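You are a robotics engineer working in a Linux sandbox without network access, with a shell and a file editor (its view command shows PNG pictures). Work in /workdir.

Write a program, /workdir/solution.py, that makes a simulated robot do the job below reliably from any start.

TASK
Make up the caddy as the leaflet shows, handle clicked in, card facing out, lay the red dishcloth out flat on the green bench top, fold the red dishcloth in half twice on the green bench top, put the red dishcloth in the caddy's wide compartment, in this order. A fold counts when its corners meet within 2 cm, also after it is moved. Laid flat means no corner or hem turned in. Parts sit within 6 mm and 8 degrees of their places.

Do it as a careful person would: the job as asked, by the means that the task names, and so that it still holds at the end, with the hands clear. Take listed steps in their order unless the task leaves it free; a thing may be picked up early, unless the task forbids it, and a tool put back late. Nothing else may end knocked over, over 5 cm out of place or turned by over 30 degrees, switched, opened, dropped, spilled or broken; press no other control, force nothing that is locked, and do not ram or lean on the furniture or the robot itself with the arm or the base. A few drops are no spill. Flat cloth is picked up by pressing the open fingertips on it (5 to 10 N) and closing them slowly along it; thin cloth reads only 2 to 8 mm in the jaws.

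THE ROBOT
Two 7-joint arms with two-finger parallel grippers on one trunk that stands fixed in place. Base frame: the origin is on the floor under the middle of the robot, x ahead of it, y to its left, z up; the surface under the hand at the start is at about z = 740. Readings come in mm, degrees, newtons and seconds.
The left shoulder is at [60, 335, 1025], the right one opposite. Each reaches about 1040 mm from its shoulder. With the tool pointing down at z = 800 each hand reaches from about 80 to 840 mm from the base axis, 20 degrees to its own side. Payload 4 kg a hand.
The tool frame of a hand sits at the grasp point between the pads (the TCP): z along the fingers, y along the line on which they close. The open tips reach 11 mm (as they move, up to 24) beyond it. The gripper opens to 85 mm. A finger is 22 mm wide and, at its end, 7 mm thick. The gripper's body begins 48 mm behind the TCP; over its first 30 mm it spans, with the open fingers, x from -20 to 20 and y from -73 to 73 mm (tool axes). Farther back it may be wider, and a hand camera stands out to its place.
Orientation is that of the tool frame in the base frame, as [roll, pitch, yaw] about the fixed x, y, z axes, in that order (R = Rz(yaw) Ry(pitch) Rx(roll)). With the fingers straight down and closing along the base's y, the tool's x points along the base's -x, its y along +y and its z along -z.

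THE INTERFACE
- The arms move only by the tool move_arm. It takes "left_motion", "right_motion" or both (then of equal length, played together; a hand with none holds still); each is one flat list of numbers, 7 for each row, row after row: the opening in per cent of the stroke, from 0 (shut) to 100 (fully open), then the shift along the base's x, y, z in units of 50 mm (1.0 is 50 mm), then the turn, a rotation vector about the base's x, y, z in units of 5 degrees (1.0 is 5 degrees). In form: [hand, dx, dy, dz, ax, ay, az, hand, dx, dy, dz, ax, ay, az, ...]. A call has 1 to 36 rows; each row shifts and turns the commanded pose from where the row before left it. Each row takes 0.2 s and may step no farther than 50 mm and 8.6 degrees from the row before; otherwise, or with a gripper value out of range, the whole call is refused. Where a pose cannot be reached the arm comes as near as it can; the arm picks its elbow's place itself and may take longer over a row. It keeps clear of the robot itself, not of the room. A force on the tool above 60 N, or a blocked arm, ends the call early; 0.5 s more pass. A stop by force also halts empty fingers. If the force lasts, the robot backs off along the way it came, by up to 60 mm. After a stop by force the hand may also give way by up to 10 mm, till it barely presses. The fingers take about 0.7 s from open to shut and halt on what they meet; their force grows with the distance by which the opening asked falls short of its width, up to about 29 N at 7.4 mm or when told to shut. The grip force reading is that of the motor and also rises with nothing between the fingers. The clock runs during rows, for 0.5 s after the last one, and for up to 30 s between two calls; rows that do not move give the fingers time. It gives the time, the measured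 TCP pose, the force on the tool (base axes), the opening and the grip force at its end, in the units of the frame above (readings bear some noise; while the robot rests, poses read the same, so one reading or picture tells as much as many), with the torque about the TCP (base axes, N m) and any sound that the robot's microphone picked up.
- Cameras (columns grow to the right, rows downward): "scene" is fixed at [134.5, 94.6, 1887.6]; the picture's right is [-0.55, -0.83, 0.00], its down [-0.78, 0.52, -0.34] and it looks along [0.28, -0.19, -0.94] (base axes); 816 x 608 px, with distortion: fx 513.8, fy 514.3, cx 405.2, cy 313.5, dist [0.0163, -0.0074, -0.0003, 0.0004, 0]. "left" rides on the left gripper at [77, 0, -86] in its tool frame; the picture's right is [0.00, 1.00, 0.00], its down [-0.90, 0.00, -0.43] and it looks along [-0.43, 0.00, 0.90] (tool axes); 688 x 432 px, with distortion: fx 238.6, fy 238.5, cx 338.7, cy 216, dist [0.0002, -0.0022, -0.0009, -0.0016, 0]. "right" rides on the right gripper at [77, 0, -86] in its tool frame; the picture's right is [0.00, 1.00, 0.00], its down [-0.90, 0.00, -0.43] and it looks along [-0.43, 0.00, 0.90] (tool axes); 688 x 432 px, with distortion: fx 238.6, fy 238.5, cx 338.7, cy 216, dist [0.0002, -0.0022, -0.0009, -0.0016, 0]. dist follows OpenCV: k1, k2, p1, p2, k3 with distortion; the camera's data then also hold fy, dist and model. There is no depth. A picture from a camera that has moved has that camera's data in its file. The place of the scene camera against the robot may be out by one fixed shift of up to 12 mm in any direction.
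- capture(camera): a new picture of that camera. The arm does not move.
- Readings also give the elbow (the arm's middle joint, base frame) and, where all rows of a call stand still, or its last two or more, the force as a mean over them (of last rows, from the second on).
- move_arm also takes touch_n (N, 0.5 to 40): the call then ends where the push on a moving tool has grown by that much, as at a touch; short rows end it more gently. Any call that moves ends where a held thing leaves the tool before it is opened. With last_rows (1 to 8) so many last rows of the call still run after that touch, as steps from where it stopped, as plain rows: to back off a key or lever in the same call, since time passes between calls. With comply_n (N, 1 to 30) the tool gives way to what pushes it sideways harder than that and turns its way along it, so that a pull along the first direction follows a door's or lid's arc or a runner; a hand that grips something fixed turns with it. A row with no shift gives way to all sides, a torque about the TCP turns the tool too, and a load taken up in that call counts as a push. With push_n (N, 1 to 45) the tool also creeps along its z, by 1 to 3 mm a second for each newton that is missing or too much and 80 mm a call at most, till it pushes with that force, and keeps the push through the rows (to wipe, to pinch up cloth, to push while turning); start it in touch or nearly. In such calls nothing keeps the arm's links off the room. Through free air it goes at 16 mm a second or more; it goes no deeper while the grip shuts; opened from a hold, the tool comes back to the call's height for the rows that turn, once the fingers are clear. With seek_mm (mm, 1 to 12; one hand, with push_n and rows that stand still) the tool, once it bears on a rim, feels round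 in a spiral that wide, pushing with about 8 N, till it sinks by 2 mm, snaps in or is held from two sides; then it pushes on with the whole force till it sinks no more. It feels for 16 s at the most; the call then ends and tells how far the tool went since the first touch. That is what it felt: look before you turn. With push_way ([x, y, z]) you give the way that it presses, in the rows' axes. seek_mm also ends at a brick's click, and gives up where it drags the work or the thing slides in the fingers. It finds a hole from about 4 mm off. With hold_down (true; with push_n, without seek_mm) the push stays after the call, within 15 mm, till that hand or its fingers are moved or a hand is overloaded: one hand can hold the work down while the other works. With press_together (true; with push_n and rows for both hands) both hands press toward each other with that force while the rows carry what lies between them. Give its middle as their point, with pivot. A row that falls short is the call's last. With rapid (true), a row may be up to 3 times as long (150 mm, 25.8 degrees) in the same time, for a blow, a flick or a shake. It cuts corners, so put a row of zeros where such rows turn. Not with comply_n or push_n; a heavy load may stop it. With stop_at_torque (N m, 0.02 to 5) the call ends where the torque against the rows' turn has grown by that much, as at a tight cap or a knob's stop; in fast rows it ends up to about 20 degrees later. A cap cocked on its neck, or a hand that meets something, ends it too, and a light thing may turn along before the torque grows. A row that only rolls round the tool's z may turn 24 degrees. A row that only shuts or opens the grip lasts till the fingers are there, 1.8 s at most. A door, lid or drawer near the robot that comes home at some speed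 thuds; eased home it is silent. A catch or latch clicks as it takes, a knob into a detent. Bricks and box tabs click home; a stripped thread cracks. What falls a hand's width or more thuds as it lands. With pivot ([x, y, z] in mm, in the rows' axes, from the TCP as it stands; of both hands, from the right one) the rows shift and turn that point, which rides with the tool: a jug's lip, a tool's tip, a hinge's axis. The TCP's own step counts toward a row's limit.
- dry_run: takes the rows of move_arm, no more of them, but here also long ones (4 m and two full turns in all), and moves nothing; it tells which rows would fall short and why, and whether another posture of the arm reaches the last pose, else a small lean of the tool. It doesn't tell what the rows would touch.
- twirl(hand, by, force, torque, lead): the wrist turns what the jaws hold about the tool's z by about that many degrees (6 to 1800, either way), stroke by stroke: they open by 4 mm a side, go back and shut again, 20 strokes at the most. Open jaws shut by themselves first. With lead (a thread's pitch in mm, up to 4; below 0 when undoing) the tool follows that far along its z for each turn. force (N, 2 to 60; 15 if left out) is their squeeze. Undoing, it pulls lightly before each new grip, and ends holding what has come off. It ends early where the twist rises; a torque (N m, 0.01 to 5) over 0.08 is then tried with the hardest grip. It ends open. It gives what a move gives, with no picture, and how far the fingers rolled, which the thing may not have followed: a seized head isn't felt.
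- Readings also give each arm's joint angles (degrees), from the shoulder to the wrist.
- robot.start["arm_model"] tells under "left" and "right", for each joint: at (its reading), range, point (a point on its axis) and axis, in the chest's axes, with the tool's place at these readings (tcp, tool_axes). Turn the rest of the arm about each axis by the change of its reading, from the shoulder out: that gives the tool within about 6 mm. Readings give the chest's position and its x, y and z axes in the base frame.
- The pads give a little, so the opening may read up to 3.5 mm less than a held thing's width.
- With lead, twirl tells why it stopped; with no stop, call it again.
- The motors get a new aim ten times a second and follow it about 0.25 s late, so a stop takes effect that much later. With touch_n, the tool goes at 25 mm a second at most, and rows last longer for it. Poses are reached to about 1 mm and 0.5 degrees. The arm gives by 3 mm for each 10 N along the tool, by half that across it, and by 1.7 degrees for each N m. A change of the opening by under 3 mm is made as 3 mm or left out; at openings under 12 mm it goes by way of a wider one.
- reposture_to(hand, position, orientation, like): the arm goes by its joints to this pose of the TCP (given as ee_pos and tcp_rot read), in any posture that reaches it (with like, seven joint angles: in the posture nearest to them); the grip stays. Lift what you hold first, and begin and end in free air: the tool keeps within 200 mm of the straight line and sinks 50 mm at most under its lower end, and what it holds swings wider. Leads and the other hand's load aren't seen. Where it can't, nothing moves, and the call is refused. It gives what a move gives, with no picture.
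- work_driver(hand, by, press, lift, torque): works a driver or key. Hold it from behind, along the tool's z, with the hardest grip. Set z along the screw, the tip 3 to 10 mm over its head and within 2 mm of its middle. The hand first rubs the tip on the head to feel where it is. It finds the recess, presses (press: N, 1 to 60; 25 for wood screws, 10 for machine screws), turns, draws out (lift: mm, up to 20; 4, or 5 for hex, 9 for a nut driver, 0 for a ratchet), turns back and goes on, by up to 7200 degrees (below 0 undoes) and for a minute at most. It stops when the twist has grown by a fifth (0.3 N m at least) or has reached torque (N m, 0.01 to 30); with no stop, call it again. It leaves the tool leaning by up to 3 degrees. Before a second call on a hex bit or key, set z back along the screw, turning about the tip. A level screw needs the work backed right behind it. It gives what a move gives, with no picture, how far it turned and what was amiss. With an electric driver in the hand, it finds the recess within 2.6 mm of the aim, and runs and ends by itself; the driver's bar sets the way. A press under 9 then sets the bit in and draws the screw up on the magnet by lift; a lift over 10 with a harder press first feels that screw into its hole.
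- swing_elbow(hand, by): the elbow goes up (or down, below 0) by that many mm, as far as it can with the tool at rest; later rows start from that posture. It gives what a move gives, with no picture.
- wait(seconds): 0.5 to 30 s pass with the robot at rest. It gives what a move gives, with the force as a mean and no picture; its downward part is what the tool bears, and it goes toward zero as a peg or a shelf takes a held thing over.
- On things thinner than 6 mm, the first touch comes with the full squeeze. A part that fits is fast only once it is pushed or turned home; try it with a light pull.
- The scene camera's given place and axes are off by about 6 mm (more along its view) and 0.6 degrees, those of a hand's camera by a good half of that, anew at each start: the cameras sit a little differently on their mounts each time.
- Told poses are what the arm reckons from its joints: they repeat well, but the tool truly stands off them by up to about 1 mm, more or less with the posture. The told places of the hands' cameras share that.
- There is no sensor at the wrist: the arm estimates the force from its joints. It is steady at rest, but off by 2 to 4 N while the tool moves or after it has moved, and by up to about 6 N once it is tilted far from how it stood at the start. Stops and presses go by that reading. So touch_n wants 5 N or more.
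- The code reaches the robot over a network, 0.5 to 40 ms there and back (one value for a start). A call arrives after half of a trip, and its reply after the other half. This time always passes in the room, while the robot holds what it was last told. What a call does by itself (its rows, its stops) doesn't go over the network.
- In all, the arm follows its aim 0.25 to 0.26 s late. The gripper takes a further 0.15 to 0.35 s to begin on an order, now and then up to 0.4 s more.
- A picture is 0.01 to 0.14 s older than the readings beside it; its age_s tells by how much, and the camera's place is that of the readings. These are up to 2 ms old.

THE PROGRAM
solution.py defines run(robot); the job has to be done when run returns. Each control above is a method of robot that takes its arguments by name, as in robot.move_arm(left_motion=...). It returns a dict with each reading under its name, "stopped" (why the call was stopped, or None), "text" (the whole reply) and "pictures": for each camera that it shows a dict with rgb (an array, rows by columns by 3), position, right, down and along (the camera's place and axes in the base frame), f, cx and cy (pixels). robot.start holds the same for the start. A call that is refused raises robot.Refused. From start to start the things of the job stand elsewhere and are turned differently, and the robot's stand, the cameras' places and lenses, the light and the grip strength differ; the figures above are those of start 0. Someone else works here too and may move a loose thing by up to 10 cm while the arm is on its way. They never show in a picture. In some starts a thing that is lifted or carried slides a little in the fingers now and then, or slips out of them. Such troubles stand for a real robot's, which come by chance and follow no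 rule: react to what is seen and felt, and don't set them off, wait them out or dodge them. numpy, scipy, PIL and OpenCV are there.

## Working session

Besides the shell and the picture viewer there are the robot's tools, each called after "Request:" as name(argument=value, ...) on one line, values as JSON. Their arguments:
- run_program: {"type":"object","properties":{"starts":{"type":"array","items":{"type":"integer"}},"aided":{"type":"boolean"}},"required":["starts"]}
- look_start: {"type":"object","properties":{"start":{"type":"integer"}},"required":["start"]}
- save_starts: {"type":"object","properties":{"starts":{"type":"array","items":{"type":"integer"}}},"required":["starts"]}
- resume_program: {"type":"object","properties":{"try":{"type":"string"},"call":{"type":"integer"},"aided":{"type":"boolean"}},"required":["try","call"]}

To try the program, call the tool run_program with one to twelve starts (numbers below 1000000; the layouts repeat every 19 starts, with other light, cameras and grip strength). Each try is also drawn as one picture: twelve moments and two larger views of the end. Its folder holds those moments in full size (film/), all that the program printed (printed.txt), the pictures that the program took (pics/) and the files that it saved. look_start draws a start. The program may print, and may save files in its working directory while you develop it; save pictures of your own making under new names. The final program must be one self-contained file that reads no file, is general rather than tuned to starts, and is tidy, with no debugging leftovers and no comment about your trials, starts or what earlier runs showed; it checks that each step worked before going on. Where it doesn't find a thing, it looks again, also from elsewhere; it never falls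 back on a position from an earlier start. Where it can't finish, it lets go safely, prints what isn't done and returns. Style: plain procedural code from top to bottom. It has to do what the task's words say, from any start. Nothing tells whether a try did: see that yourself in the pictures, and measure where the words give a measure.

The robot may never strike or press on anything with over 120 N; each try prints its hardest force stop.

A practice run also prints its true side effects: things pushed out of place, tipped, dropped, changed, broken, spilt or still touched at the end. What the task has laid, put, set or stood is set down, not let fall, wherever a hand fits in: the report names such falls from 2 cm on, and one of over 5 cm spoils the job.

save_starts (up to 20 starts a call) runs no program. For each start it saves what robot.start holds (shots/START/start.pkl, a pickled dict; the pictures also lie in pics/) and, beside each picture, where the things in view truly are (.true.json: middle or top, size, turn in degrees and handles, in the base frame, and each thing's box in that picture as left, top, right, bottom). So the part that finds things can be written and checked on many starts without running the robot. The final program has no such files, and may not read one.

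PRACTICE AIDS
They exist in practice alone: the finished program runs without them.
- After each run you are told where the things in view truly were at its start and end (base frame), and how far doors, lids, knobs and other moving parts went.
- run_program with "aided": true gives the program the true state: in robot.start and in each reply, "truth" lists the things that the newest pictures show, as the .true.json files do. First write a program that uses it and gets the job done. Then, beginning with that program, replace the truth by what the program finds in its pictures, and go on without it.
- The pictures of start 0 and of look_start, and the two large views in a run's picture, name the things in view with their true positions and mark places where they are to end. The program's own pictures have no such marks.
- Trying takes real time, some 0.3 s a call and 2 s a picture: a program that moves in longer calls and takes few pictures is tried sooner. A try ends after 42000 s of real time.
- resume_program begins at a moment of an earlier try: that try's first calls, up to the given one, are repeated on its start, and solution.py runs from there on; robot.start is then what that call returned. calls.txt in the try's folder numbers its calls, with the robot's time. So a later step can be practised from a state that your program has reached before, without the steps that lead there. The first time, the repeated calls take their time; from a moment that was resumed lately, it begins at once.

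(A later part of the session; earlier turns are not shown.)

```bash
cd /workdir; cat src/a_head.py src/d_see_parts.py src/e_assembly.py
```

```text
from contextlib import suppress

import cv2
import numpy as np
from scipy.ndimage import gaussian_filter
from scipy.optimize import least_squares
from scipy.spatial.transform import Rotation

HANDS = ("left", "right")
SHOULDER = {"left": np.array([60.0, 335.0, 1025.0]), "right": np.array([60.0, -335.0, 1025.0])}
SIDE_OF = {"left": 1, "right": -1}
EASY_JOINTS = [0, 22, 0, 86, 0, 72, 0]
CAMERA_IN_TOOL = np.array([77.0, 0.0, -86.0])
SIGHT_IN_TOOL = np.array([-0.15, 0.0, 1.0])
FINGER_ROW = 245
BENCH_Z = 740.0
TRAY_Z = 746.0
CADDY_Z = 744.0
CLEAR_Z = 885.0
AHEAD, LEFTWARD = np.eye(2)
TIP = 24.0
SHUT = -85.0
SIDE = 290.0
STRIPE = 11.0
CHECK = SIDE / 6 - STRIPE
ROUNDS = 20
ATTEMPTS = 5
STEPS = ("making up the caddy", "laying the dishcloth out flat", "folding it twice", "putting it in the caddy")

COLOURS = {"teal": (-1.15, 0.5, 0.5), "white": (0, 0, 1), "pale": (-0.6, 0, 1.3), "wood": (1, 0, -1.5),
           "green": (-0.8, 1, -0.2), "pure green": (-0.5, 1, -0.5)}
HOLE_X = -6.3
HOLES = {"brush": (64, 23.2), "tub": (0, 25.4), "bottle": (-64, 22.4)}

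# The parts in the leaflet's order: place on the tray (from the insert), place in the caddy (foot above its floor),
# fingertips on the part, turn and lean of the tool against the part, width in the jaws, depth of the seat.
PARTS = {
    "insert": dict(tray=(0, 0, 0), home=(-109, 0, 0), tips=(29, 0, 33), turn=180, lean=15, width=50, depth=36),
    "handle": dict(tray=(65, 0, 0), home=(-58.4, 0, 0), tips=(0, 0, 104), turn=270, lean=0, width=6, depth=36),
    "brush": dict(tray=(-100, -72, -90), home=(HOLE_X, 64, 0), tips=(0, 0, 60), turn=180, lean=0, width=31, depth=30),
    "tub": dict(tray=(-100, 0, -90), home=(HOLE_X, 0, 0), tips=(0, 0, 72), turn=180, lean=0, width=47, depth=30),
    "bottle": dict(tray=(-100, 72, -90), home=(HOLE_X, -64, 0), tips=(0, 0, 109), turn=180, lean=0, width=24, depth=30),
    "card": dict(tray=(-168, 50, -90), home=(50, -108.3, 8), tips=(0, 0, 40), turn=180, lean=0, width=1, depth=28),
    "pad": dict(tray=(-168, -62, -90), home=(50, 120, 8), tips=(0, 0, 36), turn=270, lean=0, width=62, depth=24),
}
# How each thing is looked at: the point aimed at, the tool's turn against the thing, and the tool's height.
VIEWS = {"caddy": ((0, 15), 270, 995), "insert": ((-60, 0), 180, 960), "handle": ((55, 0), 180, 960),
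         "brush": ((-40, 0), 180, 930), "tub": ((-35, 0), 180, 930), "bottle": ((-30, 0), 180, 940),
         "card": ((0, 70), 180, 930), "pad": ((0, 0), 270, 900), "fallen pad": ((0, 0), 270, 900)}
# Where the caddy is held to slide it, empty and made up: the point, the tool's height, the width in the jaws.
BY_CHANNEL = ((-58.4, 0), 780, 15)
BY_POCKET = ((50, 121), 768, 72)

state = {}


class Trouble(Exception):
    """A step that cannot be completed."""


class Setback(Trouble):
    """A step that went wrong and may be begun anew."""


class Slipped(Setback):
    """A held thing has left the fingers."""


# ---------------------------------------------------------------- seeing rigid things

def on(place, xy):
    """A point or points of a thing's own frame on the bench; a place is x, y and yaw."""
    xy = np.asarray(xy, float)
    return place[:2] + xy[..., :1] * heading(place[2]) + xy[..., 1:2] * heading(place[2] + 90)


def edge(start, end, outward, drop, spacing=7.0):
    """Samples of a straight edge: point, tangent, outward way, and the height of the side below it."""
    start, end = np.array(start, float), np.array(end, float)
    count = max(2, int(np.linalg.norm(end - start) / spacing))
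    return [[*point, *unit(end - start), *outward, drop] for point in np.linspace(start, end, count)]


def box(half_x, half_y, z, drop, corner=3.0):
    ends = [edge((s * half_x, corner - half_y, z), (s * half_x, half_y - corner, z), (s, 0, 0), drop, min(7, half_y / 3))
            for s in (-1, 1)]
    sides = [edge((corner - half_x, s * half_y, z), (half_x - corner, s * half_y, z), (0, s, 0), drop) for s in (-1, 1)]
    return sum(ends + sides, [])


def ring(x, y, z, radius, drop, outward=1):
    ways = [heading(angle) for angle in range(0, 360, 15)]
    return [[x + radius * w[0], y + radius * w[1], z, *left_of(w), 0, *(outward * w), 0, drop] for w in ways]


def outline_of(name):
    """A thing's edges over its foot, the colour that sets it off, and the contrast to be expected."""
    if name == "caddy":
        edges = [e for e in box(154.3, 104.5, 40, 40, 14) if not (abs(e[0] - 50) < 42 and e[7] > 0)]
        edges += edge((18, 135.2, 36), (82, 135.2, 36), (0, 1, 0), 36, 4)
        for s in (-1, 1):
            edges += edge((50 + s * 36, 114, 36), (50 + s * 36, 131, 36), (s, 0, 0), 36, 4)
        return np.array([e for e in edges if e[0] > -48 or "insert" not in state]), "teal", 0.25
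    if name == "insert":
        edges = box(40, 98, 30, 30) + sum((ring(HOLE_X, y, 30, r, 2, -1) for y, r in HOLES.values()), [])
        return np.array(edges), "white", 0.4
    if name == "handle":
        edges = edge((-3, -52, 130), (-3, 52, 130), (0, 0, 1), 0)
        for s in (-1, 1):
            edges += edge((0, s * 91.5, 40), (0, s * 91.5, 80), (0, s, 0), 0, 4)
            edges += edge((-3, s * 60.3, 94), (-3, s * 60.3, 122), (0, s, 0), 0, 4)
            edges += edge((-3, s * 66, 85), (-3, s * 86, 85), (0, 0, 1), 0)
        return np.array(edges), "teal", 0.3
    if name == "card":
        ends = [edge((x, 0, 38), (x, 0, 50), (np.sign(x), 0, 0), 0, 3) for x in (-45, 45)]
        return np.array(sum(ends, []) + edge((-42, 0, 55), (42, 0, 55), (0, 0, 1), 0)), "pale", 0.2
    edges, colour, contrast = {"brush": (ring(0, 0, 45, 21.5, 3), "wood", 0.1),
                               "tub": (ring(0, 0, 99, 23.5, 20), "white", 0.4),
                               "bottle": (ring(0, 0, 128, 12.3, 10), "white", 0.5),
                               "pad": (box(31, 10, 49, 20), "green", 0.25),
                               "fallen pad": (box(31, 25, 20, 20), "pure green", 0.25)}[name]
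    return np.array(edges), colour, contrast


def colour_map(picture, colour):
    """How much each pixel has of a colour, measured against the brightness round it."""
    rgb = cv2.GaussianBlur(picture["rgb"].astype(np.float32), (0, 0), 0.7)
    return rgb @ np.float32(COLOURS[colour]) / (cv2.GaussianBlur(rgb.mean(2), (0, 0), 8) + 10)


def frame_of(place, foot):
    """The axes and the foot point of a thing; the place of a propped thing goes on with its rise, pitch and roll."""
    x, y, yaw, rise, pitch, roll = np.pad(place, (0, 6 - len(place)))
    return turn_matrix([0, 0, yaw]) @ turn_matrix([roll, -pitch, 0]), np.array([x, y, foot + rise])


def placed(edges, place, foot):
    """The points, tangents and outward ways of edges in the base frame."""
    axes, origin = frame_of(place, foot)
    return edges[:, :3] @ axes.T + origin, edges[:, 3:6] @ axes.T, edges[:, 6:9] @ axes.T


def apart(place, other_place):
    return np.linalg.norm(place[:2] - other_place[:2])


def search(picture, name, foot, near, radius, turn):
    """The place, within a radius and a turn of another, at which a thing's outline shows best."""
    edges, colour, contrast = outline_of(name)
    image = colour_map(picture, colour)[:picture["free rows"] + 10]
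    size = np.linalg.norm(edges[:, :2], axis=1).max()
    step = 4.0 if size > 150 else 1.5
    margin, count = int(size / step) + 4, 2 * int(radius / step) + 1
    half = (margin + count // 2) * step
    plans, best = {}, (-1.0, near[:3])

    def window(point):
        z = round(point[2])
        if z not in plans:
            plans[z] = plan_view(picture, image, near, half, z, step, np.nan)
        j, i = margin + np.round(point[:2] / step).astype(int)
        return plans[z][i:i + count, j:j + count]

    for yaw in near[2] + np.linspace(-turn, turn, 2 * int(np.radians(turn) * size / step / 2) + 1):
        points, _, outward = placed(edges[::1 + len(edges) // 80], [0, 0, yaw], foot)
        steps = [window(p - 1.6 * step * w) - window(p + 1.6 * step * w) for p, w in zip(points, outward)]
        score = np.nan_to_num(np.clip(np.array(steps) / contrast, -1, 1)).mean(0)
        i, j = np.unravel_index(score.argmax(), score.shape)
        if score[i, j] > best[0]:
            best = score[i, j], np.array([*(near[:2] + step * (np.array([j, i]) - count // 2)), yaw])
    return best[1]


def find_edges(picture, image, edges, place, foot, reach, contrast):
    """For the edges that the camera sees free: which they are, their normals, and the pixels where they lie."""
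    points, tangent, outward = placed(edges, place, foot)
    pixels = project(picture, points)
    normal = (project(picture, points + tangent) - pixels)[:, ::-1] * [1, -1]
    normal *= np.sign(np.sum(normal * (project(picture, points + outward) - pixels), 1))[:, None]
    normal /= np.linalg.norm(normal, axis=1)[:, None] + 1e-9
    to_camera = picture["position"] - points
    free = edges[:, 9] * np.sum(to_camera * outward, 1) < 0.6 * to_camera[:, 2]
    free &= (np.abs(pixels[:, 0] - picture["cx"]) < 330) & (pixels[:, 1] > 5) & (pixels[:, 1] < picture["free rows"])
    ticks = np.arange(-reach - 1, reach + 1.1, 0.25)
    lines = (pixels[:, None] + ticks[:, None] * normal[:, None]).astype(np.float32)
    profile = cv2.remap(image, lines[..., 0], lines[..., 1], cv2.INTER_CUBIC)
    fall, ticks = profile[:, :-8] - profile[:, 8:], ticks[4:-4]
    peak = fall.argmax(1)
    weights = np.clip(fall - 0.7 * fall.max(1)[:, None], 1e-9, None) * (np.abs(ticks - ticks[peak, None]) < 2)
    seen = free & (fall.max(1) > 0.3 * contrast) & (peak > 0) & (peak < len(ticks) - 1)
    offset = weights @ ticks / weights.sum(1)
    return seen, normal[seen], (pixels + offset[:, None] * normal)[seen], free


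def fit(pictures, name, foot, place, calibrate=False):
    """Fits a thing's outline to pictures: its place, the share of agreeing edges on its worst axis, and the camera's mount."""
    edges, colour, contrast = outline_of(name)
    images = [colour_map(picture, colour) for picture in pictures]
    count = len(place)
    leeway = np.array([200, 200, 50, 10, 15, 8][:count] + [1.0] + ([3, 3, 3, 0.2, 0.2, 0.2] if calibrate else []))
    change = np.zeros(len(leeway))

    def views(change):
        return [remounted(picture, change[-6:]) if calibrate else picture for picture in pictures]

    def misses(change):
        points = placed(edges, place + change[:count], foot)[0]
        return np.concatenate([np.sum((project(view, points[seen]) - pixels) * normal, 1) + change[count]
                               for view, (seen, normal, pixels, _) in zip(views(change), found)])

    for reach in (9, 6, 3, 2) if len(leeway) > 4 else (5, 3, 2):
        found = [find_edges(view, image, edges, place + change[:count], foot, reach, contrast)
                 for view, image in zip(views(change), images)]
        change = least_squares(lambda c: np.append(misses(c), c / leeway), change, loss="soft_l1", f_scale=0.3).x
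    facing = np.abs(edges[:, 6:9])
    agreeing = (np.abs(misses(change)) < 1) @ np.concatenate([facing[f[0]] for f in found])
    due = np.maximum(sum(f[3] @ facing for f in found), facing.sum(0) / 4)
    return place + change[:count], min(agreeing[due > 0] / due[due > 0]), change[count + 1:]


def spot(picture, name, foot, near, radius, turn):
    """A thing's place in a picture, or None where it does not show well; of two likely places, the nearer counts."""
    turn = 0 if name in HOLES else turn
    fits = [fit([picture], name, foot, search(picture, name, foot, near, *leeway), not picture["calibrated"])
            for leeway in ((15, min(turn, 6)), (radius, turn))]
    place, share, _ = max(fits, key=lambda found: found[1] - apart(found[0], near) / 1000)
    if name == "insert" and picture["calibrated"]:
        fits = [fit([picture], name, foot, np.append(place, [abs(pitch) * 0.7, pitch, 0])) for pitch in (0, 15, -15)]
        propped, agreement, _ = max(fits, key=lambda found: found[1])
        print("propped", propped, "%.2f %.2f" % (agreement, share))  #D
        if agreement > share:
            place, share = propped if np.linalg.norm(propped[4:]) > 5 else place, agreement
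    print("spot", name, place, "%.2f" % share, ERR(name, place))  #D
    if name in HOLES:
        place[2] = near[2]
    return place if share > 0.55 else None


def caddy_unmoved():
    """Whether those edges of the caddy that the left hand has in view are where they were."""
    edges, colour, contrast = outline_of("caddy")
    picture = take("left")
    seen, _, _, free = find_edges(picture, colour_map(picture, colour), edges, state["caddy"], BENCH_Z, 3, contrast)
    print("unmoved", seen.sum(), free.sum())  #D
    return seen.sum() > 0.4 * free.sum() + 2


def locate(hand, name, foot, near):
    """Finds a thing from above, with a held part kept high; where it does not show, from higher up and other sides."""
    aim, turn, z = VIEWS[name]
    z = max(z, here(hand)[2]) if hand in state["holds"] else z
    height = foot + outline_of(name)[0][:, 2].mean()
    views = [(0, 0, 100, 15), (0, 90, 170, 60), (-45, 60, 170, 90), (45, 60, 170, 90)]
    for _ in range(6):
        swing, rise, radius, leeway = views[0]
        picture = look(hand, [*on(near, aim), height], z + rise, near[2] + turn + swing)
        place = spot(picture, name, foot, near, radius, leeway)
        if place is None:
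            views = views[1:] + views[:1]
        elif rise or apart(place, near) > 25:
            near, views = place, sorted(views, key=lambda view: view[1])
        else:
            return place
    raise Trouble(f"the {name} is not to be seen")


def calibrate(hand, caddy):
    """Finds how a hand's camera sits on its mount, and the caddy's place, from five views of its rim."""
    views = [((0, 100), 960, 180), ((0, -60), 1000, 180), ((0, -10), 930, 90), ((0, 60), 960, 10), ((50, 90), 910, 110)]
    for _ in range(3):
        pictures = [look(hand, [*(caddy[:2] + shift), BENCH_Z + 40], z, 180 + SIDE_OF[hand] * (yaw - 180))
                    for shift, z, yaw in views]
        place, share, mount = fit(pictures, "caddy", BENCH_Z, caddy, calibrate=True)
        print("calibrate", hand, place, "%.2f" % share, mount, ERR("caddy", place))  #D
        if share > 0.7:
            state["mount"][hand] = mount
            return place
        caddy = locate(hand, "caddy", BENCH_Z, caddy)
    raise Trouble("the caddy is not to be seen")


def bench_corner(picture):
    """The bench top's front right corner, a finger's breadth inside of where its green begins."""
    def first_rise(slope):
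        return np.flatnonzero(slope > 0.4 * slope.max())[0] + 15

    red, green, blue = np.moveaxis(picture["rgb"].astype(np.float32) + 20, 2, 0)
    middle, half = np.array([400, -400]), 400
    plan = plan_view(picture, np.log(green * green / (red * blue)), middle, half, BENCH_Z)
    along_y, along_x = np.gradient(cv2.GaussianBlur(np.clip(plan, 0, 0.25), (0, 0), 4))
    front = 170 + first_rise(np.median(along_x[400:750, 170:450], 0))
    return middle - half + [front, 100 + first_rise(np.median(along_y[100:500, front + 20:front + 250], 1))]


# ---------------------------------------------------------------- moving the caddy

def survey(hand, name, foot, near, turn):
    """Finds a large thing from high above its side of the bench; gives its place and the picture."""
    for shift in ((0, 0), (50, 0), (-40, 80), (0, -100)):
        picture = look(hand, [*(near[:2] + shift), BENCH_Z], 1080, 180)
        place = spot(picture, name, foot, near, 220, turn)
        if place is not None:
            return place, picture
    raise Trouble(f"the {name} is not to be seen")


def slide_caddy(path, hold):
    """Slides the caddy over the bench top with the right hand along a path; gives the place where the hand left it."""
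    point, z, wide = hold
    steps = [p for a, b in zip(path, path[1:]) for p in np.linspace(a, b, 2 + int(abs(b[2] - a[2]) / 10))]
    turn = min(range(-810, 811, 180),
               key=lambda t: max(abs(p[2] + t - easy_yaw("right", on(p, point))) for p in steps))
    poses = [pose(on(p, point), z + 2, p[2] + turn) for p in steps]
    set_opening("right", min(85, wide + 25))
    go_to("right", shifted(poses[0], dz=42), 950)
    move("right", shifted(poses[0], dz=-2), touch_n=10)
    grip("right", 0)
    print("caddy grip", width("right"), here("right") - poses[0])  #D
    if abs(width("right") - wide) < 4:
        with suppress(Setback):
            move("right", *poses, speed=120, turn=30)
        move("right", shifted(here("right"), dz=-2))
    held = here("right")[[0, 1, 3]] - [0, 0, turn]
    grip("right", min(85, wide + 25))
    move("right", shifted(here("right"), dz=50))
    travel("right", at_height(here("right"), 950))
    return np.append(on(held, np.negative(point)), held[2])


def bring_caddy(goal, hold, turn_at=None):
    """Brings the caddy to a place, turning it clear of the cloth and with its pocket away from the robot."""
    for _ in range(5):
        caddy = state["caddy"] = locate("right", "caddy", BENCH_Z, state["caddy"])
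        caddy[2] = wrap(caddy[2] + 90) - 90
        if apart(goal, caddy) < 15 and abs(goal[2] - caddy[2]) < 4:
            return
        turning = turn_at is not None and abs(goal[2] - caddy[2]) > 10
        detour = [np.append(turn_at, caddy[2]), np.append(turn_at, goal[2])] if turning else []
        state["caddy"] = slide_caddy([caddy, *detour, goal], hold)
    raise Trouble("the caddy could not be moved")


def heap_edge(picture):
    """How far to the right the cloth reaches."""
    cloth = see_cloth(picture, [state["front"] + 230, 30])
    if cloth is None:
        raise Trouble("the dishcloth is not to be seen")
    print("heap", cloth["outline"].min(0), cloth["outline"].max(0))  #D
    state["cloth"] = cloth["middle"]
    return cloth["outline"][:, 1].min()


def set_caddy_beside_cloth(edge, yaw, hold):
    """Stands the caddy at a yaw just clear of the cloth, where the left arm reaches it; gives the cloth's edge."""
    front = state["front"]
    for _ in range(3):
        turn_at = [front + 155, min(state["caddy"][1] - 40, edge - 215)]
        bring_caddy(np.array([front + 150, edge - 180, yaw]), hold, turn_at)
        edge = heap_edge(look("right", [front + 220, edge - 130, BENCH_Z], 1080, 180))
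        if edge - state["caddy"][1] > 160:
            rest("right")
            return edge
    raise Trouble("the dishcloth does not come clear of the caddy")


# ---------------------------------------------------------------- making up the caddy

def hold_pose(name, place, foot, lean):
    """The left hand's pose when it holds a part that stands at a place."""
    part = PARTS[name]
    axes, origin = frame_of(place, foot)
    tips = origin + axes @ part["tips"]
    yaw = nearest_yaw("left", tips, place[2] + part["turn"], 360, easy_yaw("left", tips))
    p = pose(tips, tips[2], yaw, -lean * heading(yaw) - np.degrees(axes[:2, 2]))
    p[:3] -= TIP * tool_axes(p)[:, 2]
    return p


def look_at_seat(name):
    """Finds anew what takes a part: the insert for the round things, the caddy for the rest."""
    base = "insert" if name in HOLES else "caddy"
    state[base] = locate("left", base, CADDY_Z if name in HOLES else BENCH_Z, state[base])


def home_of(name):
    """A part's place in the caddy and the height of its foot."""
    base, home = state["insert" if name in HOLES else "caddy"], PARTS[name]["home"]
    return np.append(on(base, home), base[2]), CADDY_Z + home[2]


def lean_for(name, place):
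    """The lean of the grip that suits the arm both where the part stands and over its place in the caddy."""
    def strain(lean):
        near = stretch_of("left", hold_pose(name, place, TRAY_Z, lean))
        far = stretch_of("left", shifted(hold_pose(name, *home_of(name), lean), dz=60))
        return abs(lean - PARTS[name]["lean"]) + 5 * max(0, 252 - near) + max(0, far - 688)
    return min(range(-30, 36), key=strain)


def carry_height(name):
    return CLEAR_Z + PARTS[name]["tips"][2] + TIP


def let_go_of(name):
    grip("left", PARTS[name]["width"] + 14)
    move("left", shifted(here("left"), dz=35), speed=80)
    travel("left", at_height(here("left"), 940))


def pick_up(name, p):
    """Grips a part and lifts it clear; tells whether it is in the jaws."""
    wide = PARTS[name]["width"]
    set_opening("left", min(85, wide + 22))
    go_to("left", shifted(p, dz=35))
    move("left", p, touch_n=8)
    grip("left", 0)
    print("grip", name, width("left"), here("left") - p)  #D
    if abs(width("left") - wide) > 4 or width("left") < 0.3 or here("left")[2] > p[2] + 6:
        grip("left", min(85, wide + 22))
        travel("left", at_height(here("left"), 940))
        return False
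    state["holds"]["left"] = wide / 3
    move("left", shifted(p, dz=35), speed=60)
    travel("left", at_height(p, carry_height(name)))
    return True


def carry_to_seat(name, lean):
    """Carries a held part over its seat, keeping well in from the bench's edge; gives the pose in which it sits."""
    start, end = here("left"), at_height(hold_pose(name, *home_of(name), lean), carry_height(name))
    stations = [start + share * (end - start) for share in (0.2, 0.8)]
    travel("left", *[shifted(p, max(0, state["front"] + 130 - p[0]) * AHEAD) for p in stations], end)
    if not caddy_unmoved():
        state["caddy"] = locate("left", "caddy", BENCH_Z, state["caddy"])
        if name in HOLES:
            look_at_seat(name)
    return hold_pose(name, *home_of(name), lean)


def lower_into_seat(name, p):
    """Lowers a held part into its seat, feeling round for it where it meets the rim; tells whether it went in."""
    depth = PARTS[name]["depth"]
    go_to("left", shifted(p, dz=depth + 25), carry_height(name))
    if name in HOLES:
        shifts = [d * heading(p[3] + angle) for d, angle in ((0, 0), (2, 0), (2, 180), (2, 90), (2, 270), (4, 0), (4, 180))]
    else:
        way = heading(p[3] + (0 if name in ("insert", "pad") else 90))
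        shifts = [d * way for d in ((0, 2) if name == "insert" else (0, 1.5, -1.5, 3, -3))]
    for shift in shifts:
        aim = shifted(p, shift)
        move("left", shifted(aim, dz=depth + 12), speed=60)
        move("left", shifted(aim, dz=-3), speed=15, touch_n=6)
        print("seat", name, here("left") - p, force("left"), TRUE(name))  #D
        if here("left")[2] < p[2] + depth - 12:
            return name != "insert" or here("left")[2] < p[2] + 8
        move("left", at_height(here("left"), p[2] + depth + 12), speed=60)
    return False


def click_in():
    """Pushes the handle down, harder each time, until its catches are heard to take."""
    for _ in range(4):
        if not state["clicked"]:
            move("left", shifted(here("left"), dz=-10), speed=10, touch_n=12)
            print("push", here("left"), force("left"), state["clicked"])  #D
    return state["clicked"]


def set_back(name, p):
    go_to("left", shifted(p, dz=45), carry_height(name))
    move("left", shifted(p, dz=-2), speed=20, touch_n=6)
    let_go_of(name)


def fell_into_seat(name, lean):
    """Whether a part that has left the fingers was already so deep in its seat that it can only have gone home."""
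    offset = here("left") - hold_pose(name, *home_of(name), lean)
    return name != "handle" and np.linalg.norm(offset[:2]) < 6 and offset[2] < PARTS[name]["depth"] - 10


def stand_pad_up(near):
    """Takes the pad, fallen on its side near a place, back to the tray and stands it up there; gives where it stands."""
    stand = np.append(on(state["tray"], (-50, 0)), 0)
    for _ in range(5):
        lying = spot(look("left", [*near[:2], BENCH_Z], 1080, 180), "fallen pad", BENCH_Z + 3, near, 280, 90)
        if lying is None:
            break
        lying[2] = wrap(lying[2], 180)
        on_tray = apart(lying, stand) < 30 and abs(lying[2]) < 20
        on_pocket = apart(lying, home_of("pad")[0]) < 30
        if not on_pocket:
            lying = locate("left", "fallen pad", TRAY_Z if on_tray else BENCH_Z, lying)
        if on_tray:
            way = heading(lying[2] + 90)
            source = pose(lying[:2] - 23 * way, TRAY_Z + 26, lying[2] + 270, 45 * way)
            goal = pose(stand[:2] + 15 * LEFTWARD, TRAY_Z + 48, 270, -45 * LEFTWARD)
        else:
            z = BENCH_Z + (57 if on_pocket else 27)
            source = within_reach("left", pose(lying, z, nearest_yaw("left", lying, lying[2] + 90)))
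            goal = pose(stand, TRAY_Z + 27, nearest_yaw("left", stand, 90))
        state["taken"] = "pad", goal
        with suppress(Slipped):
            if pick_up("pad", source):
                set_back("pad", goal)
                if on_tray:
                    break
        near = np.append(here("left")[:2], 0)
    return stand


def find_part(name, near, missed):
    """Finds a part where it stands; a pad that is not seen standing, or that the grip has missed, is stood up first."""
    if name == "pad":
        if not missed:
            with suppress(Trouble):
                return locate("left", name, TRAY_Z, near)
        near = stand_pad_up(near)
    return locate("left", name, TRAY_Z, near)


def install(name):
    """Takes a part from the tray to its place; one that slips, lies propped or will not go in is set down and gripped anew."""
    print("=====", name)  #D
    x, y, turn = PARTS[name]["tray"]
    place = stand = np.append(on(state["tray"], (x, y)), state["tray"][2] + turn)
    missed = False
    for _ in range(8):
        look_at_seat(name)
        place = find_part(name, place, missed)
        propped, missed = len(place) > 3, False
        stand = stand if propped else place
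        lean = lean_for(name, stand)
        source = hold_pose(name, place, TRAY_Z, lean)
        state.update(clicked=False, taken=(name, hold_pose(name, stand, TRAY_Z, lean)))
        try:
            missed = not pick_up(name, source)
            if missed:
                continue
            if propped or not lower_into_seat(name, carry_to_seat(name, lean)) or (name == "handle" and not click_in()):
                set_back(*state["taken"])
                place = stand
                continue
        except Slipped:
            print("SLIPPED", here("left"), TRUE(name))  #D
            if not fell_into_seat(name, lean):
                place = place[:3] + (here("left") - source)[[0, 1, 3]]
                grip("left", PARTS[name]["width"] + 14)
                continue
        let_go_of(name)
        print("home", name, "lean", lean, TRUE(name))  #D
        if name != "insert":
            return
        home, foot = home_of(name)
        place = state["insert"] = locate("left", name, foot, home)
        if apart(place, home) < 6 and len(place) == 3:
            return
    raise Trouble(f"the {name} does not go into its place")


def survey_bench():
    """Finds the tray, the caddy, the bench's edges and the cloth; gives how far to the right the cloth reaches."""
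    for hand in HANDS:
        ready_arm(hand)
    state["tray"], _ = survey("left", "insert", TRAY_Z, np.array([470.0, 380.0, 0.0]), 40)
    caddy, picture = survey("right", "caddy", BENCH_Z, np.array([480.0, -230.0, 0.0]), 180)
    state["caddy"] = calibrate("right", caddy)
    picture = remounted(picture, state["mount"]["right"])
    state["front"], state["right end"] = bench_corner(picture)
    print("bench", state["front"], state["right end"])  #D
    return heap_edge(picture)


def park_caddy():
    """Stands the caddy at the right end of the bench and notes the room that is then free for the cloth."""
    rest("left")
    bring_caddy(np.array([state["front"] + 165, max(state["right end"] + 130, -460), 0]), BY_POCKET)
    state["tray edge"] = on(state["tray"], [(95, -110), (-195, -110)])[:, 1].min()
    state["middle"] = np.array([state["front"] + 180, (state["tray edge"] + state["caddy"][1] + 135) / 2])


def make_up_caddy():
    edge = set_caddy_beside_cloth(survey_bench(), -90, BY_CHANNEL)
    state["caddy"] = calibrate("left", state["caddy"])
    for name in PARTS:
        if name == "pad":
            rest("left")
            set_caddy_beside_cloth(edge, 0, BY_POCKET)
        install(name)
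    park_caddy()
```

```bash
cd /workdir; for s in 127 128 129 130 131 132 133 134 135 136; do d=runs/080_start$s; echo $s $(ls -l --time-style=+%H:%M:%S $d/pics | sed -n '2p;$p' | awk '{print $6}') $(stat -c %y $d/film.png | cut -c12-19); done; ls runs/080_start136/pics/*.png | tail -14; sed -n 140,170p runs/080_start136/calls.txt; cat dev/rp.py | head -30
```

```text
127 00:00:00 00:00:00 00:00:00
128 00:00:00 00:00:00 00:00:00
129 00:00:00 00:00:00 00:00:00
130 00:00:00 00:00:00 00:00:00
131 00:00:00 00:00:00 00:00:00
132 00:00:00 00:00:00 00:00:00
133 00:00:00 00:00:00 00:00:00
134 00:00:00 00:00:00 00:00:00
135 00:00:00 00:00:00 00:00:00
136 00:00:00 00:00:00 00:00:00
runs/080_start136/pics/151_left.png
runs/080_start136/pics/160_left.png
runs/080_start136/pics/162_left.png
runs/080_start136/pics/170_left.png
runs/080_start136/pics/172_left.png
runs/080_start136/pics/174_left.png
runs/080_start136/pics/176_left.png
runs/080_start136/pics/202_left.png
runs/080_start136/pics/204_left.png
runs/080_start136/pics/206_left.png
runs/080_start136/pics/208_left.png
runs/080_start136/pics/210_left.png
runs/080_start136/pics/212_left.png
runs/080_start136/pics/215_left.png
140 260.1 s capture
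141 264.4 s move_arm
142 264.5 s capture
143 266.1 s move_arm
144 266.2 s capture
145 268.5 s move_arm
146 268.5 s capture
147 272.6 s move_arm
148 274.6 s move_arm
149 275.9 s move_arm
150 276.7 s move_arm
151 277.5 s move_arm
152 278.8 s move_arm
153 279.5 s move_arm
154 280.2 s move_arm
155 281.4 s move_arm
156 282.1 s move_arm
157 282.9 s move_arm
158 283.9 s move_arm
159 284.8 s move_arm
160 285.5 s move_arm
161 286.7 s move_arm
162 287.4 s move_arm
163 293.9 s move_arm
164 295.8 s move_arm
165 296.9 s move_arm
166 298.1 s move_arm
167 299.1 s move_arm
168 304.0 s move_arm
169 304.0 s capture
170 309.2 s move_arm
"""rp.py cols scale run_start:name,name[:crop] ... pictures of a clean run"""
import sys,cv2,numpy as np,glob
T=[]
for a in sys.argv[3:]:
    p=a.split(':'); run='/workdir/runs/'+p[0].replace('_','_start')
    for n in p[1].split(','):
        f=glob.glob('%s/pics/%03d_*.png'%(run,int(n)))[0]; im=cv2.imread(f)
        if len(p)>2: x0,y0,x1,y1=map(int,p[2].split(',')); im=im[y0:y1,x0:x1]
        im=cv2.resize(im,None,fx=float(sys.argv[2]),fy=float(sys.argv[2]),interpolation=cv2.INTER_AREA if float(sys.argv[2])<1 else cv2.INTER_CUBIC)
        cv2.putText(im,p[0][4:]+' '+f.split('/')[-1][:5],(4,18),0,0.55,(0,255,255),2); T.append(im)
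c=int(sys.argv[1])
while len(T)%c: T.append(T[0]*0)
cv2.imwrite('/workdir/pics/a.png',np.vstack([np.hstack(T[i:i+c]) for i in range(0,len(T),c)]))
```

View /workdir/runs/080_start136/film.png

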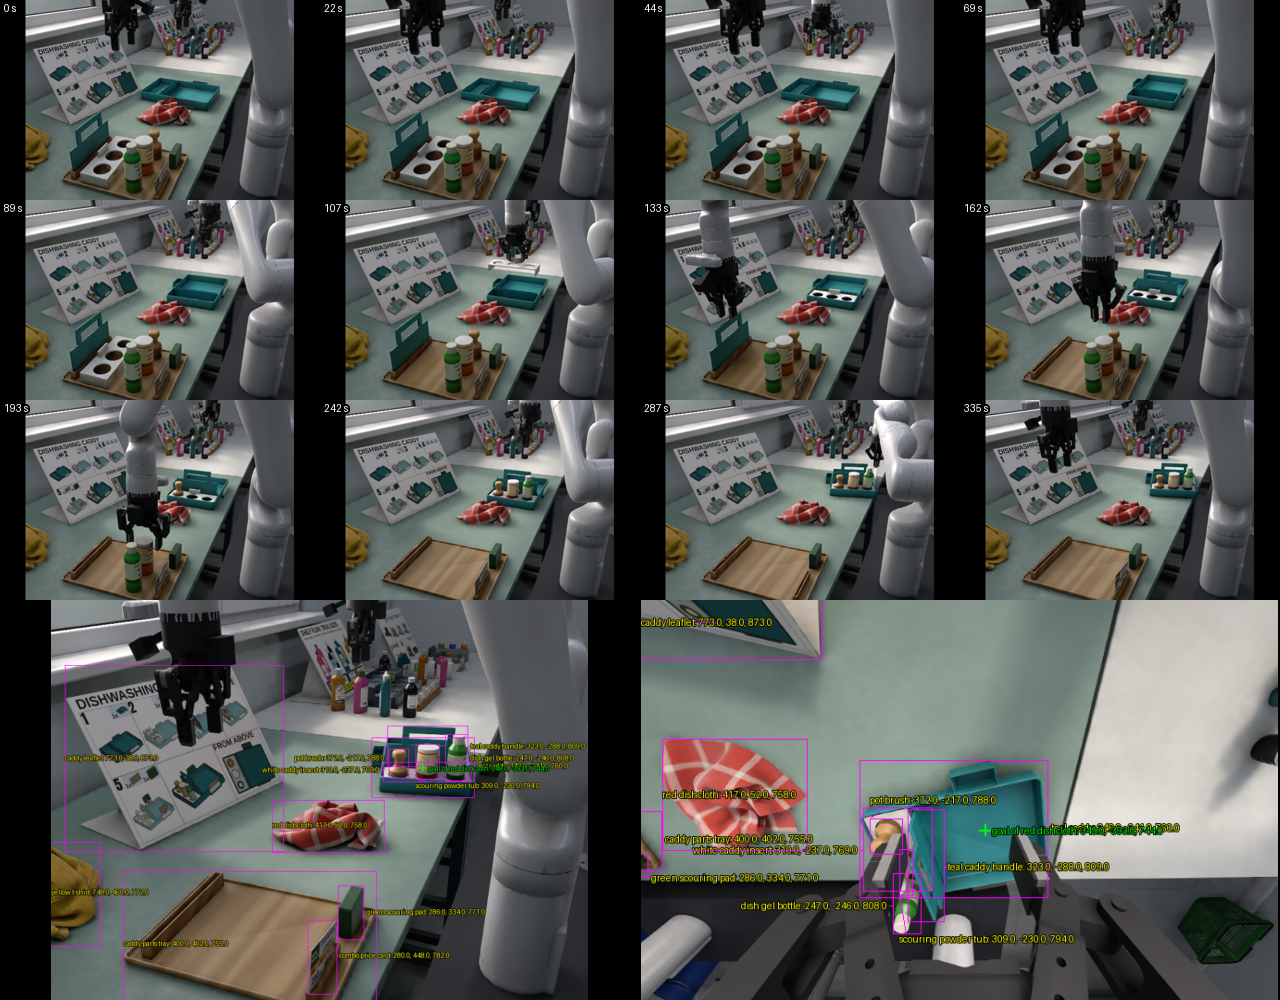

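```bash
cd /workdir; ls runs/080_start136/pics/*.png | xargs -n1 basename | tr '\n' ' '; python dev/rp.py 3 0.7 080_136:160,162,170,172,174,176,202,204,208; cat src/b_motion.py | sed -n 1,249p
```

```text
000_left.png 000_right.png 000_scene.png 006_left.png 009_right.png 011_right.png 014_right.png 016_right.png 019_right.png 021_right.png 024_right.png 037_right.png 039_right.png 043_left.png 046_left.png 048_left.png 051_left.png 053_left.png 056_left.png 058_left.png 068_left.png 077_left.png 080_left.png 082_left.png 091_left.png 101_left.png 104_left.png 112_left.png 121_left.png 123_left.png 131_left.png 140_left.png 143_left.png 151_left.png 160_left.png 162_left.png 170_left.png 172_left.png 174_left.png 176_left.png 202_left.png 204_left.png 206_left.png 208_left.png 210_left.png 212_left.png 215_left.png 

# ---------------------------------------------------------------- geometry

def unit(v):
    v = np.asarray(v, float)
    return v / max(np.linalg.norm(v), 1e-9)


def heading(angle):
    return np.array([np.cos(np.radians(angle)), np.sin(np.radians(angle))])


def left_of(way):
    return np.array([-way[1], way[0]])


def angle_of(v):
    return float(np.degrees(np.arctan2(v[1], v[0])))


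def wrap(angle, period=360.0):
    return (angle + period / 2) % period - period / 2


def turn_matrix(vector):
    return Rotation.from_rotvec(vector, degrees=True).as_matrix()


def pose(xy, z, yaw, lean=(0.0, 0.0)):
    """A tool pose: place, yaw, and the lean of the fingers towards x and y in degrees."""
    return np.array([xy[0], xy[1], z, yaw, lean[0], lean[1]], float)


def tool_axes(p):
    return turn_matrix([p[5], -p[4], 0]) @ turn_matrix([0, 0, p[3]]) @ np.diag([-1.0, 1.0, -1.0])


def shifted(p, dxy=(0.0, 0.0), dz=0.0):
    return p + np.array([dxy[0], dxy[1], dz, 0, 0, 0])


def at_height(p, z):
    return shifted(p, dz=z - p[2])


# ---------------------------------------------------------------- arms

def other(hand):
    return "right" if hand == "left" else "left"


def note(reply):
    """Keeps a reply's readings and follows each tool's yaw without wrapping it."""
    state["reply"] = reply
    state["clicked"] = state.get("clicked") or "snap" in reply["text"] or "click" in reply["text"]
    for hand in HANDS:
        axes = Rotation.from_euler("xyz", reply[hand + "_tcp_rot"], degrees=True).as_matrix()
        lean = unit(axes[:2, 2]) * np.degrees(np.arccos(np.clip(-axes[2, 2], -1, 1)))
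        upright = turn_matrix([-lean[1], lean[0], 0]) @ axes
        place = np.array(reply[hand + "_ee_pos"], float)
        expected = easy_yaw(hand, place) - SIDE_OF[hand] * reply[hand + "_joint angles"][6]
        yaw = expected + wrap(angle_of(-upright[:2, 0]) - expected)
        state[hand] = pose(place, place[2], yaw, lean)
    return reply


def here(hand):
    return state[hand].copy()


def width(hand):
    return state["reply"][hand + "_width"]


def row(hand, start, end, opening=None):
    turn = Rotation.from_matrix(tool_axes(end) @ tool_axes(start).T).as_rotvec(degrees=True)
    opening = state["opening"][hand] if opening is None else opening
    return [min(100.0, opening / 0.85), *((end - start)[:3] / 50), *(turn / 5)]


def play(rows, **options):
    """Plays rows for one or both hands, up to the first stop."""
    count = len(next(iter(rows.values())))
    calls = -(-count // 36)
    for part in np.array_split(np.arange(count), calls):
        motion = {hand + "_motion": [float(v) for i in part for v in rows[hand][i]] for hand in rows}
        reply = note(state["robot"].move_arm(**motion, **options))
        if reply["stopped"]:
            break
    return reply


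def steps_along(paths, stride, turn):
    """The hands' poses, in step, through equally long lists of poses, at most so many mm and degrees apart."""
    steps = {hand: [here(hand)] for hand in paths}
    for leg in zip(*paths.values()):
        ways = [end - steps[hand][-1] for hand, end in zip(paths, leg)]
        count = max(max(np.linalg.norm(w[:3]) / stride, np.linalg.norm(w[3:]) / turn) for w in ways)
        for hand, end in zip(paths, leg):
            steps[hand] += list(np.linspace(steps[hand][-1], end, max(1, int(np.ceil(count))) + 1)[1:])
    return steps


def can_follow(paths):
    """Whether the arms could go through these poses, by a dry run."""
    steps = steps_along(paths, 400, 60)
    motion = {h + "_motion": [float(v) for a, b in zip(s, s[1:]) for v in row(h, a, b)] for h, s in steps.items()}
    text = state["robot"].dry_run(**motion)["text"]
    if "every row is in reach" not in text: print("dry", text[:300])  #D
    return "every row is in reach" in text


def move_both(paths, speed=220.0, turn=40.0, **options):
    """Moves the hands through equally long lists of poses, in step, at mm/s and degrees/s."""
    while True:
        steps = steps_along(paths, speed / 5, turn / 5)
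        reply = play({h: [row(h, a, b) for a, b in zip(s, s[1:])] for h, s in steps.items()}, **options)
        interrupted = "left the tool" in (reply["stopped"] or "")
        if interrupted:
            note(state["robot"].wait(seconds=0.7))
        check_holds()
        if not interrupted:
            break
        done = int(np.argmin(sum(np.linalg.norm(np.array(s[1:]) - here(h), axis=1) for h, s in steps.items())))
        paths = {h: s[min(done + 2, len(s) - 1):] for h, s in steps.items()}
    if not options:
        for hand in paths:
            if np.linalg.norm((here(hand) - steps[hand][-1])[:3]) > 12:
                raise Setback(f"the {hand} arm did not get where it was sent")
    return reply


def check_holds():
    """Raises Slipped if a hand that should hold something has shut on nothing."""
    for hand, least in list(state["holds"].items()):
        if width(hand) < least:
            del state["holds"][hand]
            raise Slipped(f"the {hand} hand lost its hold")


def move(hand, *poses, **options):
    return move_both({hand: poses}, **options)


def set_opening(hand, opening):
    """The opening that the hand's next rows ask for."""
    state["opening"][hand] = opening


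def grip(hands, opening):
    """Brings the fingers of one or more hands to an opening."""
    hands = [hands] if isinstance(hands, str) else hands
    for hand in hands:
        set_opening(hand, opening)
        state["holds"].pop(hand, None)
    play({hand: [row(hand, here(hand), here(hand))] for hand in hands})


def easy_yaw(hand, xy):
    """The yaw at which the last joint is in the middle of its range."""
    return angle_of(np.asarray(xy[:2]) - SHOULDER[hand][:2]) + 180


def twist_of(hand, p):
    """By how much a pose turns the last joint beyond its comfortable range."""
    return max(0, abs(p[3] - easy_yaw(hand, p)) - 158)


def nearest_yaw(hand, xy, yaw, period=180.0, near=None):
    """Of the yaws that differ by the period, the comfortable one nearest to the present one."""
    near = here(hand)[3] if near is None else near
    return min((yaw + period * k for k in range(-8, 9)), key=lambda y: abs(y - near) + 100 * twist_of(hand, pose(xy, 0, y)))


def wrist_of(hand, p):
    """The way from shoulder to wrist; the arm is straight when it is 735 mm long."""
    return p[:3] - 310 * tool_axes(p)[:, 2] - SHOULDER[hand]


def stretch_of(hand, p):
    return np.linalg.norm(wrist_of(hand, p))


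def cramped(hand, p):
    """Whether a pose folds the elbow shut, stands the upper arm upright or brings the tool in line with the forearm."""
    wrist, tool = wrist_of(hand, p), tool_axes(p)[:, 2]
    length = np.clip(np.linalg.norm(wrist), 200, 730)
    rise = np.arctan2(wrist[2], np.linalg.norm(wrist[:2]))
    upper_arm = np.degrees(rise + np.arccos((length ** 2 + 78645) / (842 * length)))
    forearm = np.degrees(rise - np.arccos((length ** 2 - 78645) / (628 * length)))
    return length < 255 or upper_arm > 85 or forearm - angle_of([tool[:2] @ unit(wrist[:2]), tool[2]]) < 11


def within_reach(hand, p):
    """The pose, leaned so that the arm is neither stretched straight nor cramped."""
    away = unit(p[:2] - SHOULDER[hand][:2])
    p = p.copy()
    for _ in range(45):
        if stretch_of(hand, p) > 690:
            p[4:] += away
        elif cramped(hand, p):
            p[4] -= 1
        else:
            break
    return p


def travel(hand, *poses, speed=240.0):
    """Moves a hand through free air, leaning it on the way wherever the arm needs that."""
    path = [here(hand), *poses]
    steps = []
    for start, end in zip(path, path[1:]):
        count = int(max(np.linalg.norm((end - start)[:3]) / (speed / 5 - 4), np.linalg.norm((end - start)[3:]) / 8)) + 1
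        steps += [within_reach(hand, p) for p in np.linspace(start, end, count + 1)[1:]]
    move(hand, *steps, speed=speed, turn=42)


def go_to(hand, p, z=930.0):
    """Goes up to a height at least, across, and down to a pose."""
    z = max(z, p[2], here(hand)[2])
    travel(hand, at_height(here(hand), z), at_height(p, z), p)


def rest_pose(hand):
    place = SHOULDER[hand][:2] + [360, 200 * SIDE_OF[hand]]
    return pose(place, 1000, easy_yaw(hand, place))


def rest(hand):
    """Takes a hand out to its own side, unless it is there."""
    if np.linalg.norm((here(hand) - rest_pose(hand))[:3]) > 20:
        go_to(hand, rest_pose(hand))


def withdraw(hand):
    """Takes an empty hand up and aside from wherever it has stopped, and on to an easy posture."""
    aside = shifted(here(hand), 90 * SIDE_OF[hand] * LEFTWARD)
    with suppress(Setback):
        travel(hand, shifted(here(hand), dz=60), at_height(aside, max(aside[2], 950)))
    with suppress(state["robot"].Refused):
        ready_arm(hand)


def ready_arm(hand):
    """Brings an arm to an easy posture, with the elbow up and the last joint centred."""
    p = pose(SHOULDER[hand][:2] + [450, 0], 1020, 180)
    turn = Rotation.from_matrix(tool_axes(p)).as_euler("xyz", degrees=True)
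    note(state["robot"].reposture_to(hand=hand, position=p[:3].tolist(), orientation=turn.tolist(), like=EASY_JOINTS))
```

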